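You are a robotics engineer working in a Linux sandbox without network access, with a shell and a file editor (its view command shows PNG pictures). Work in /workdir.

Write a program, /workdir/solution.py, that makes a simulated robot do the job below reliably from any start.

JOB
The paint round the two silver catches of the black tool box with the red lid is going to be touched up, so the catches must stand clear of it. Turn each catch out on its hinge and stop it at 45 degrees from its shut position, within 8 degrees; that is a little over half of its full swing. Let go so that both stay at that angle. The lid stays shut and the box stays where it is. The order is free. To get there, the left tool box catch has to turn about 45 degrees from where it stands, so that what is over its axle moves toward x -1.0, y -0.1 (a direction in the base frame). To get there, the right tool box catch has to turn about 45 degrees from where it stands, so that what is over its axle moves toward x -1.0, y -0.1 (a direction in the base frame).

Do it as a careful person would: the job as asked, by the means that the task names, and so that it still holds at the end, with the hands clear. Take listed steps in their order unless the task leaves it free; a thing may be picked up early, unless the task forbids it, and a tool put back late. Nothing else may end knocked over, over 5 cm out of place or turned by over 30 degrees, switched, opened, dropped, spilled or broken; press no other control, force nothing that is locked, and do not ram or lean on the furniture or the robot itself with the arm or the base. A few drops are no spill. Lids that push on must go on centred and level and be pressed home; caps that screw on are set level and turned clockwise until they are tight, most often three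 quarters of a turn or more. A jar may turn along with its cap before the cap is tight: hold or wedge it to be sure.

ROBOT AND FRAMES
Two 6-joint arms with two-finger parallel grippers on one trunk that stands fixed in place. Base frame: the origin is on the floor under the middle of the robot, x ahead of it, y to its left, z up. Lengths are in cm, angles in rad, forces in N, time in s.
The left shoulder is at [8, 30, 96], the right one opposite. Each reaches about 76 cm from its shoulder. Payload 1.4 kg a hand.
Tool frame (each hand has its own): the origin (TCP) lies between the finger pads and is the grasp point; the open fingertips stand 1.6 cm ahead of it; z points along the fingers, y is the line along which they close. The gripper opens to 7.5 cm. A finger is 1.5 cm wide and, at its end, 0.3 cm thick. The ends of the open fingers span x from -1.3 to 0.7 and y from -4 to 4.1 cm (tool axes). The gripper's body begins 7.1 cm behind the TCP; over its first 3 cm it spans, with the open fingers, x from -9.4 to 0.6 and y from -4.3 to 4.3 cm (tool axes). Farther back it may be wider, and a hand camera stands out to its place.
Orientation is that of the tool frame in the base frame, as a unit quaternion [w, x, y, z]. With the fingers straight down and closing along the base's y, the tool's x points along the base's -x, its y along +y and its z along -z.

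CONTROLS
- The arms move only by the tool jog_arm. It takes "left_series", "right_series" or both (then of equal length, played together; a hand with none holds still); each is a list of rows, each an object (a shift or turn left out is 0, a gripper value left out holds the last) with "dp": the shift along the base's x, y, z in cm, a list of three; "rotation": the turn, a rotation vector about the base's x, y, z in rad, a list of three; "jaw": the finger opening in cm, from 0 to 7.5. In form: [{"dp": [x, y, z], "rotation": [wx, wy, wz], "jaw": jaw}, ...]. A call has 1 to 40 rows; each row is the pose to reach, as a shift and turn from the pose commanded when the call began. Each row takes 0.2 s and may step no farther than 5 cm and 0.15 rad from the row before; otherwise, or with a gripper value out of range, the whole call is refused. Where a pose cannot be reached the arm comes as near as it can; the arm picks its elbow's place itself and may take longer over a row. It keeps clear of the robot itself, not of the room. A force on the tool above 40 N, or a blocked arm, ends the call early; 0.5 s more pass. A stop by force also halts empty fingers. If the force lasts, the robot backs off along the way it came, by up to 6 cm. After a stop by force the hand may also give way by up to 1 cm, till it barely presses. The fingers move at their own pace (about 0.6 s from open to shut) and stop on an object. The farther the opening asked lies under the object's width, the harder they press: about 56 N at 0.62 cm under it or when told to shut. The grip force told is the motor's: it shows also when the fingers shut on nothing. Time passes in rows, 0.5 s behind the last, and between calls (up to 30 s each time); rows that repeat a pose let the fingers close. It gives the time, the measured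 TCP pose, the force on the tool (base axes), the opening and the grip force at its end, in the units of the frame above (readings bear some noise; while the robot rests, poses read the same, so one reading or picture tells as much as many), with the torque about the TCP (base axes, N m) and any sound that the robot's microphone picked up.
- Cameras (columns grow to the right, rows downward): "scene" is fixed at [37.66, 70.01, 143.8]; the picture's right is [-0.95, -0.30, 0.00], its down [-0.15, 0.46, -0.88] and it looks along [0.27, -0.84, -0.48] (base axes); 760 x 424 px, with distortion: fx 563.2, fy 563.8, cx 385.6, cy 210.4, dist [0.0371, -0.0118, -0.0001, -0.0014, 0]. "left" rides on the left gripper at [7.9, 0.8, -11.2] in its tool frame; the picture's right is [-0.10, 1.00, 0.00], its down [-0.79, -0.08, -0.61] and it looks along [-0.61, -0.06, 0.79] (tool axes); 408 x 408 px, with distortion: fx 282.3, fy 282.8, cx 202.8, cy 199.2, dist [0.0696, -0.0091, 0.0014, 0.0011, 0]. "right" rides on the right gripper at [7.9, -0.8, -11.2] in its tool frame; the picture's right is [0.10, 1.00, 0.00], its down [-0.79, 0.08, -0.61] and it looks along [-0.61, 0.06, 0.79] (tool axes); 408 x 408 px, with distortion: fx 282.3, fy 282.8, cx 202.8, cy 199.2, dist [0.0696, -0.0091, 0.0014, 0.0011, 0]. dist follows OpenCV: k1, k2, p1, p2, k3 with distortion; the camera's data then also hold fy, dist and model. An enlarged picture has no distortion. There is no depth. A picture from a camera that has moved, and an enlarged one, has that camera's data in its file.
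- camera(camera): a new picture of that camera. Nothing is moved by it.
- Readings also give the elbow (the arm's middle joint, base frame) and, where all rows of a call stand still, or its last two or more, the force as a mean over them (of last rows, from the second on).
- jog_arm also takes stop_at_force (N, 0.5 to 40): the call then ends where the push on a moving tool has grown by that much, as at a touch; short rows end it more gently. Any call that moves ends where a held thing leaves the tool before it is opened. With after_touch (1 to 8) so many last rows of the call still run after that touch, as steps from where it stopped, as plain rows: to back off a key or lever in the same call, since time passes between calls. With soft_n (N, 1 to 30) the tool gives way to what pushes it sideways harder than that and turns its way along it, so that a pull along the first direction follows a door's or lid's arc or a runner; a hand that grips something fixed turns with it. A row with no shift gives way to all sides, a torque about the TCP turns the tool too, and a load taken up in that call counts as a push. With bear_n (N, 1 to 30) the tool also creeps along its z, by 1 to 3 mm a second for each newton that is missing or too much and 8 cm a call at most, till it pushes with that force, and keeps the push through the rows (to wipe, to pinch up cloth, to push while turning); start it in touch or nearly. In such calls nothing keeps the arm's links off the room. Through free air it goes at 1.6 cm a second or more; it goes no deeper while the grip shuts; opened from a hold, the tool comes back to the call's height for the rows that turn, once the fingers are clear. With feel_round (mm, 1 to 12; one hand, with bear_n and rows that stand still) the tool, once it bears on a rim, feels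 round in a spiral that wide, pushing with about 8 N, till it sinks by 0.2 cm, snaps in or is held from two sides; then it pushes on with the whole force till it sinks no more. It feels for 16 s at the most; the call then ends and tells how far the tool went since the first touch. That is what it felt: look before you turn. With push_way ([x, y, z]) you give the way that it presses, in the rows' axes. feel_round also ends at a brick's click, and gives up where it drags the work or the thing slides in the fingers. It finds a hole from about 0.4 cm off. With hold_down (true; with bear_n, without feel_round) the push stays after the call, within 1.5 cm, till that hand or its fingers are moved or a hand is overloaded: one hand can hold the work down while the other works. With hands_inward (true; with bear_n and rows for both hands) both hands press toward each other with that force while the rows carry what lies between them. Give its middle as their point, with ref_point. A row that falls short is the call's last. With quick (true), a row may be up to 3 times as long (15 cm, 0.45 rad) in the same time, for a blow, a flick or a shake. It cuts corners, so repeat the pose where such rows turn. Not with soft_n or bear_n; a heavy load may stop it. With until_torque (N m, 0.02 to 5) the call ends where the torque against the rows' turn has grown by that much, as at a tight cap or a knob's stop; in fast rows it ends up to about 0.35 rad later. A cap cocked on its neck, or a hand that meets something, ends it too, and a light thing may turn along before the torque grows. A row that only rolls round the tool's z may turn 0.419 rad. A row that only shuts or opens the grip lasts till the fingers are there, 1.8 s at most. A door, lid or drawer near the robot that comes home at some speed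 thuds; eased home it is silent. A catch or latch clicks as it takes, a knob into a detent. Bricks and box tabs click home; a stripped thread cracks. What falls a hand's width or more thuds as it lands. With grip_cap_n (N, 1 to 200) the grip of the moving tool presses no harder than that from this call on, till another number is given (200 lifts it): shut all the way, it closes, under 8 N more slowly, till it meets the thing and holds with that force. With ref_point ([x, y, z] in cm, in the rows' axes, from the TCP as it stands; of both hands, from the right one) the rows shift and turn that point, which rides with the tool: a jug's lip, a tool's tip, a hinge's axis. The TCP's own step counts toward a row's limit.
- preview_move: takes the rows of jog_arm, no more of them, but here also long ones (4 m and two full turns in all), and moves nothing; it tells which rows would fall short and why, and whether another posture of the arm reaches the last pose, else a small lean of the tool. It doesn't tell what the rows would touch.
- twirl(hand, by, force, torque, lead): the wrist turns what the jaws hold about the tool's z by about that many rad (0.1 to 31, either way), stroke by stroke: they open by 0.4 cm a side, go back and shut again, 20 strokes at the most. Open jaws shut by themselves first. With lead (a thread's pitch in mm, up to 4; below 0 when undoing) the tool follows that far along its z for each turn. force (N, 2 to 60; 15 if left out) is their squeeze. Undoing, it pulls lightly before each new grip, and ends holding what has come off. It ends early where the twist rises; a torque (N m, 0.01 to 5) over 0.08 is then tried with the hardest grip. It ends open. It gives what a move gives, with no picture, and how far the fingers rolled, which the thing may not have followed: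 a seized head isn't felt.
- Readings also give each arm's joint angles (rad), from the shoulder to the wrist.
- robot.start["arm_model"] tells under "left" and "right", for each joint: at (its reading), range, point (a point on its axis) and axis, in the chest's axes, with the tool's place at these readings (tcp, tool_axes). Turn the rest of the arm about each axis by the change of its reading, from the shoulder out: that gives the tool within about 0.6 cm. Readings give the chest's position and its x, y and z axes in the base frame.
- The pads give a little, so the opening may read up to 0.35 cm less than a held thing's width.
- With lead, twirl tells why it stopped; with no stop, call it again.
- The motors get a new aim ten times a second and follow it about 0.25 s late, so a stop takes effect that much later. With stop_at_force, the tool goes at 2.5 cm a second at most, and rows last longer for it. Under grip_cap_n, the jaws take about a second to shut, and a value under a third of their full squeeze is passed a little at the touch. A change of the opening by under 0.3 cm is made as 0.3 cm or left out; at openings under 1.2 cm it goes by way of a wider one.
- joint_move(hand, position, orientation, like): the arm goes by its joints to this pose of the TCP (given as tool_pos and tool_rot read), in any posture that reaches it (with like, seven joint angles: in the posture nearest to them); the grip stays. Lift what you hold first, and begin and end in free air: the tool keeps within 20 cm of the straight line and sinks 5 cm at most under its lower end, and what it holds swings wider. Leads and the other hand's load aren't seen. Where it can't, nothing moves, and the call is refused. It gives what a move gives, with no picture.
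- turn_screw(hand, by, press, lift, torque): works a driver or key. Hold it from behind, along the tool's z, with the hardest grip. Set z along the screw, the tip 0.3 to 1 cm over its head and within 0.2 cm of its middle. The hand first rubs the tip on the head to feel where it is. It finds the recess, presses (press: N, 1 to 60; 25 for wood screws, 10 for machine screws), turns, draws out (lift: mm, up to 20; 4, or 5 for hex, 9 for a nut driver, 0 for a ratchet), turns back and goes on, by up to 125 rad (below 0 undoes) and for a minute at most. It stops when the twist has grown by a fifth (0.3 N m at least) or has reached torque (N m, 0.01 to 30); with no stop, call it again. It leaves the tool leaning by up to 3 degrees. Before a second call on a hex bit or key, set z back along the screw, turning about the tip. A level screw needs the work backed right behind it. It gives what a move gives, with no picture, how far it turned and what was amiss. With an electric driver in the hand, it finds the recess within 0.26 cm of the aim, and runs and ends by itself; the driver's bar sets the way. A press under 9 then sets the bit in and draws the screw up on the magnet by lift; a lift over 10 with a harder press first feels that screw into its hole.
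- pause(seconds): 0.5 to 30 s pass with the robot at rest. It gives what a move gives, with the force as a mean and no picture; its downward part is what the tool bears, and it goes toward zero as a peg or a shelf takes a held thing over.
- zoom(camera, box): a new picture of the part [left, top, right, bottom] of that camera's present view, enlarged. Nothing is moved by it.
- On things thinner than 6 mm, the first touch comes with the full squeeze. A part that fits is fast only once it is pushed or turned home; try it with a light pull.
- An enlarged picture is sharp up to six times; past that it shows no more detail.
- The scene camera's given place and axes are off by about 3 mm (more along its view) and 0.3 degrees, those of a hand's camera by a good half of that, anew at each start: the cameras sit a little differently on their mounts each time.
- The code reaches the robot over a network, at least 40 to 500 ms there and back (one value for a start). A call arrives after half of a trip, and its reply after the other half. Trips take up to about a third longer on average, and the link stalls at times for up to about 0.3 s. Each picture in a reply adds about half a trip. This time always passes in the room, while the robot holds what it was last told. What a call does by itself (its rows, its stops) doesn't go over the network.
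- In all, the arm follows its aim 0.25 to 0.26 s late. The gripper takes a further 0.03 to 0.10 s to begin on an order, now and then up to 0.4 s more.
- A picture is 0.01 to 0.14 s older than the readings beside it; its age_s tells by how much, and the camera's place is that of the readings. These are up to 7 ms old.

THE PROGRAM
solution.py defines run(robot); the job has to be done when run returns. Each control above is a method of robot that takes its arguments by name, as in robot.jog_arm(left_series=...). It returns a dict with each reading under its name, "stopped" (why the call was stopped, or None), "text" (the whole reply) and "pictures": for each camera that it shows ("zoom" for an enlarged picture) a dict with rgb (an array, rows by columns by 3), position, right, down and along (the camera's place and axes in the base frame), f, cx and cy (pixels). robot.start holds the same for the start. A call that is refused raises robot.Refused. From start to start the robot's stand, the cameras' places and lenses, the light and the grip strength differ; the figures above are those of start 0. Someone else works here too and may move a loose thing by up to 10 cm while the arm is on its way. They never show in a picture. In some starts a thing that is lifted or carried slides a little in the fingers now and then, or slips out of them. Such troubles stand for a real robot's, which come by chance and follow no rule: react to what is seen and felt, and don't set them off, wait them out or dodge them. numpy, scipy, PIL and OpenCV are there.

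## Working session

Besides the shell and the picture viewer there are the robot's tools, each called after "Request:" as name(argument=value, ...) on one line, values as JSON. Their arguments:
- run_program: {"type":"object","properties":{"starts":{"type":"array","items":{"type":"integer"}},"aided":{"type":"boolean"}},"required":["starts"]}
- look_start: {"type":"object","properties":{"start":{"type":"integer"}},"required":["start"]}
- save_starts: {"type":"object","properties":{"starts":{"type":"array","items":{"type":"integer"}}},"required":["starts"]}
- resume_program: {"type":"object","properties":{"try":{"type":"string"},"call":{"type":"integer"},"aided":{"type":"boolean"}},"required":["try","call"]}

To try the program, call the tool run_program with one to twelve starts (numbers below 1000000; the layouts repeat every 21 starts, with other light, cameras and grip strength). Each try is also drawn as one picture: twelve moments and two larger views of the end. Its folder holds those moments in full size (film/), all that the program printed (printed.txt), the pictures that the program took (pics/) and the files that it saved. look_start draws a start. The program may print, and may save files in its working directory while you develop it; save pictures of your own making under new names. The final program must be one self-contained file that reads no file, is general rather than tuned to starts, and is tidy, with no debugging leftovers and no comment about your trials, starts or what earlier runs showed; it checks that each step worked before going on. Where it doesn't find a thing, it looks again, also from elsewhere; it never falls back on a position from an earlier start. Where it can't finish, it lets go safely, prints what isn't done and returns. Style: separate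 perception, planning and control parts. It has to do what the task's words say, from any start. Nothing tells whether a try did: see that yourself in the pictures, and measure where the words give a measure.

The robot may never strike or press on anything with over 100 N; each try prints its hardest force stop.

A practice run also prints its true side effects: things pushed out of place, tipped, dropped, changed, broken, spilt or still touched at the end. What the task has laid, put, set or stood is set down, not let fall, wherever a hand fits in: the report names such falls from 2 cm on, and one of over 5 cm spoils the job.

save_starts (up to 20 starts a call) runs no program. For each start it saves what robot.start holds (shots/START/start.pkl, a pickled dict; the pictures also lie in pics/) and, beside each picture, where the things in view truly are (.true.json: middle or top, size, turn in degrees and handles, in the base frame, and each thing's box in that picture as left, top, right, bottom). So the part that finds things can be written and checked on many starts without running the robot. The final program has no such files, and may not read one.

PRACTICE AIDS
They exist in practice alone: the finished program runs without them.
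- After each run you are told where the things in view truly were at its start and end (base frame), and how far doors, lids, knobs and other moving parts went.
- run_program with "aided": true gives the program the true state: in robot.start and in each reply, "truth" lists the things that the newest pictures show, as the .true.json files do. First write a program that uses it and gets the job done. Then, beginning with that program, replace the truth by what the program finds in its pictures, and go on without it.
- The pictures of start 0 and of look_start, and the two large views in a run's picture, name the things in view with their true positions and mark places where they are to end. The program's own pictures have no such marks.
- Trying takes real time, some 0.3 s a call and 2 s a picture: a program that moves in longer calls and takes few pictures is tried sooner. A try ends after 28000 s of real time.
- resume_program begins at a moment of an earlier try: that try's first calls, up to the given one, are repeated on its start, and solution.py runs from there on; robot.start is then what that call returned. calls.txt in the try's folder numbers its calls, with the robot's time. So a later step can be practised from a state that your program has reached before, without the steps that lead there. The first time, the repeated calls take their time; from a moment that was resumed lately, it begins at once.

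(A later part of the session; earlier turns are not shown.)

View /workdir/runs/019_start1011/film.png

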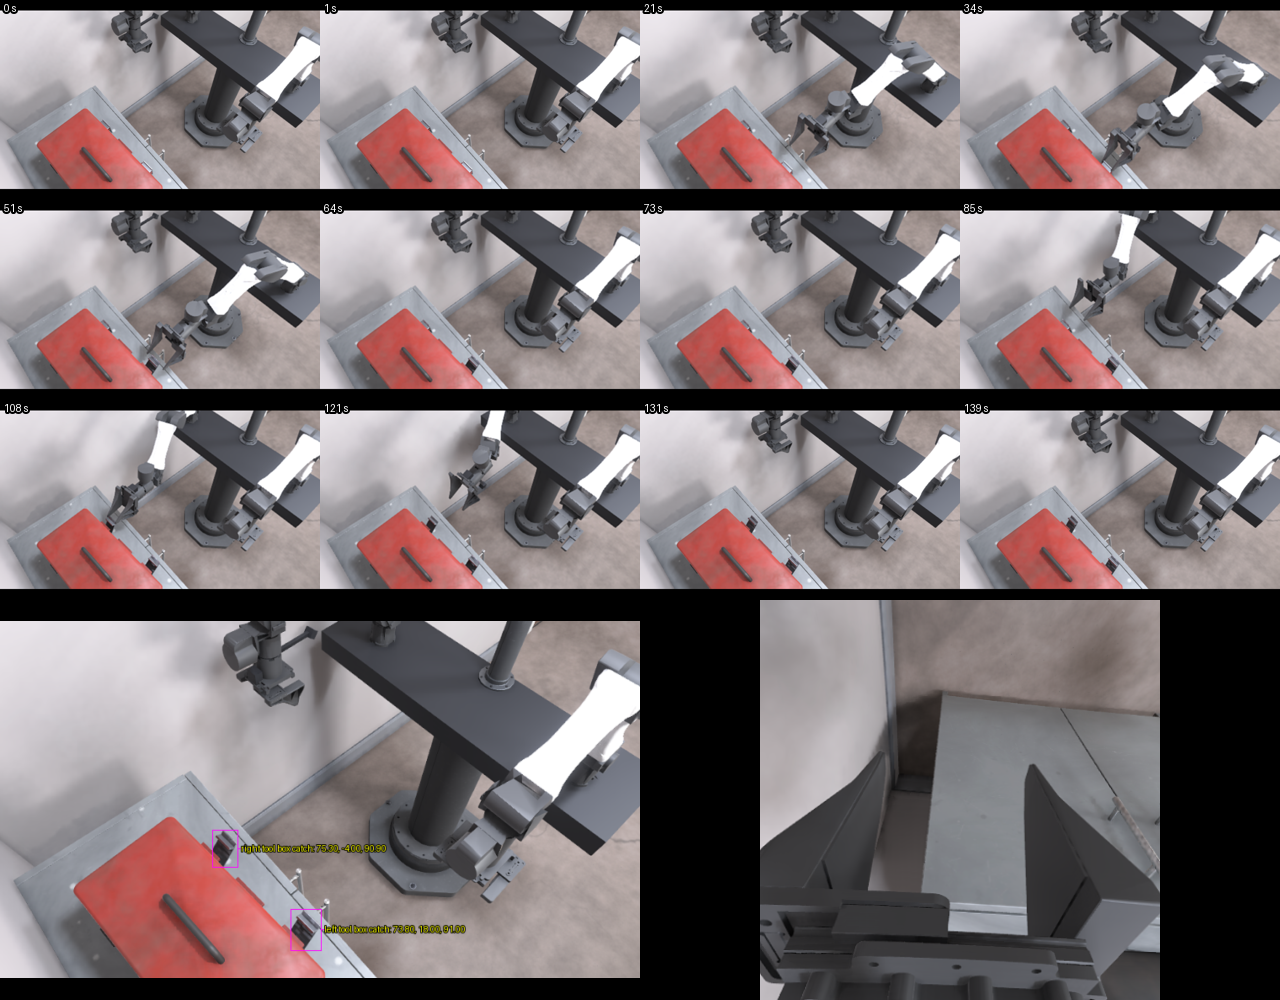

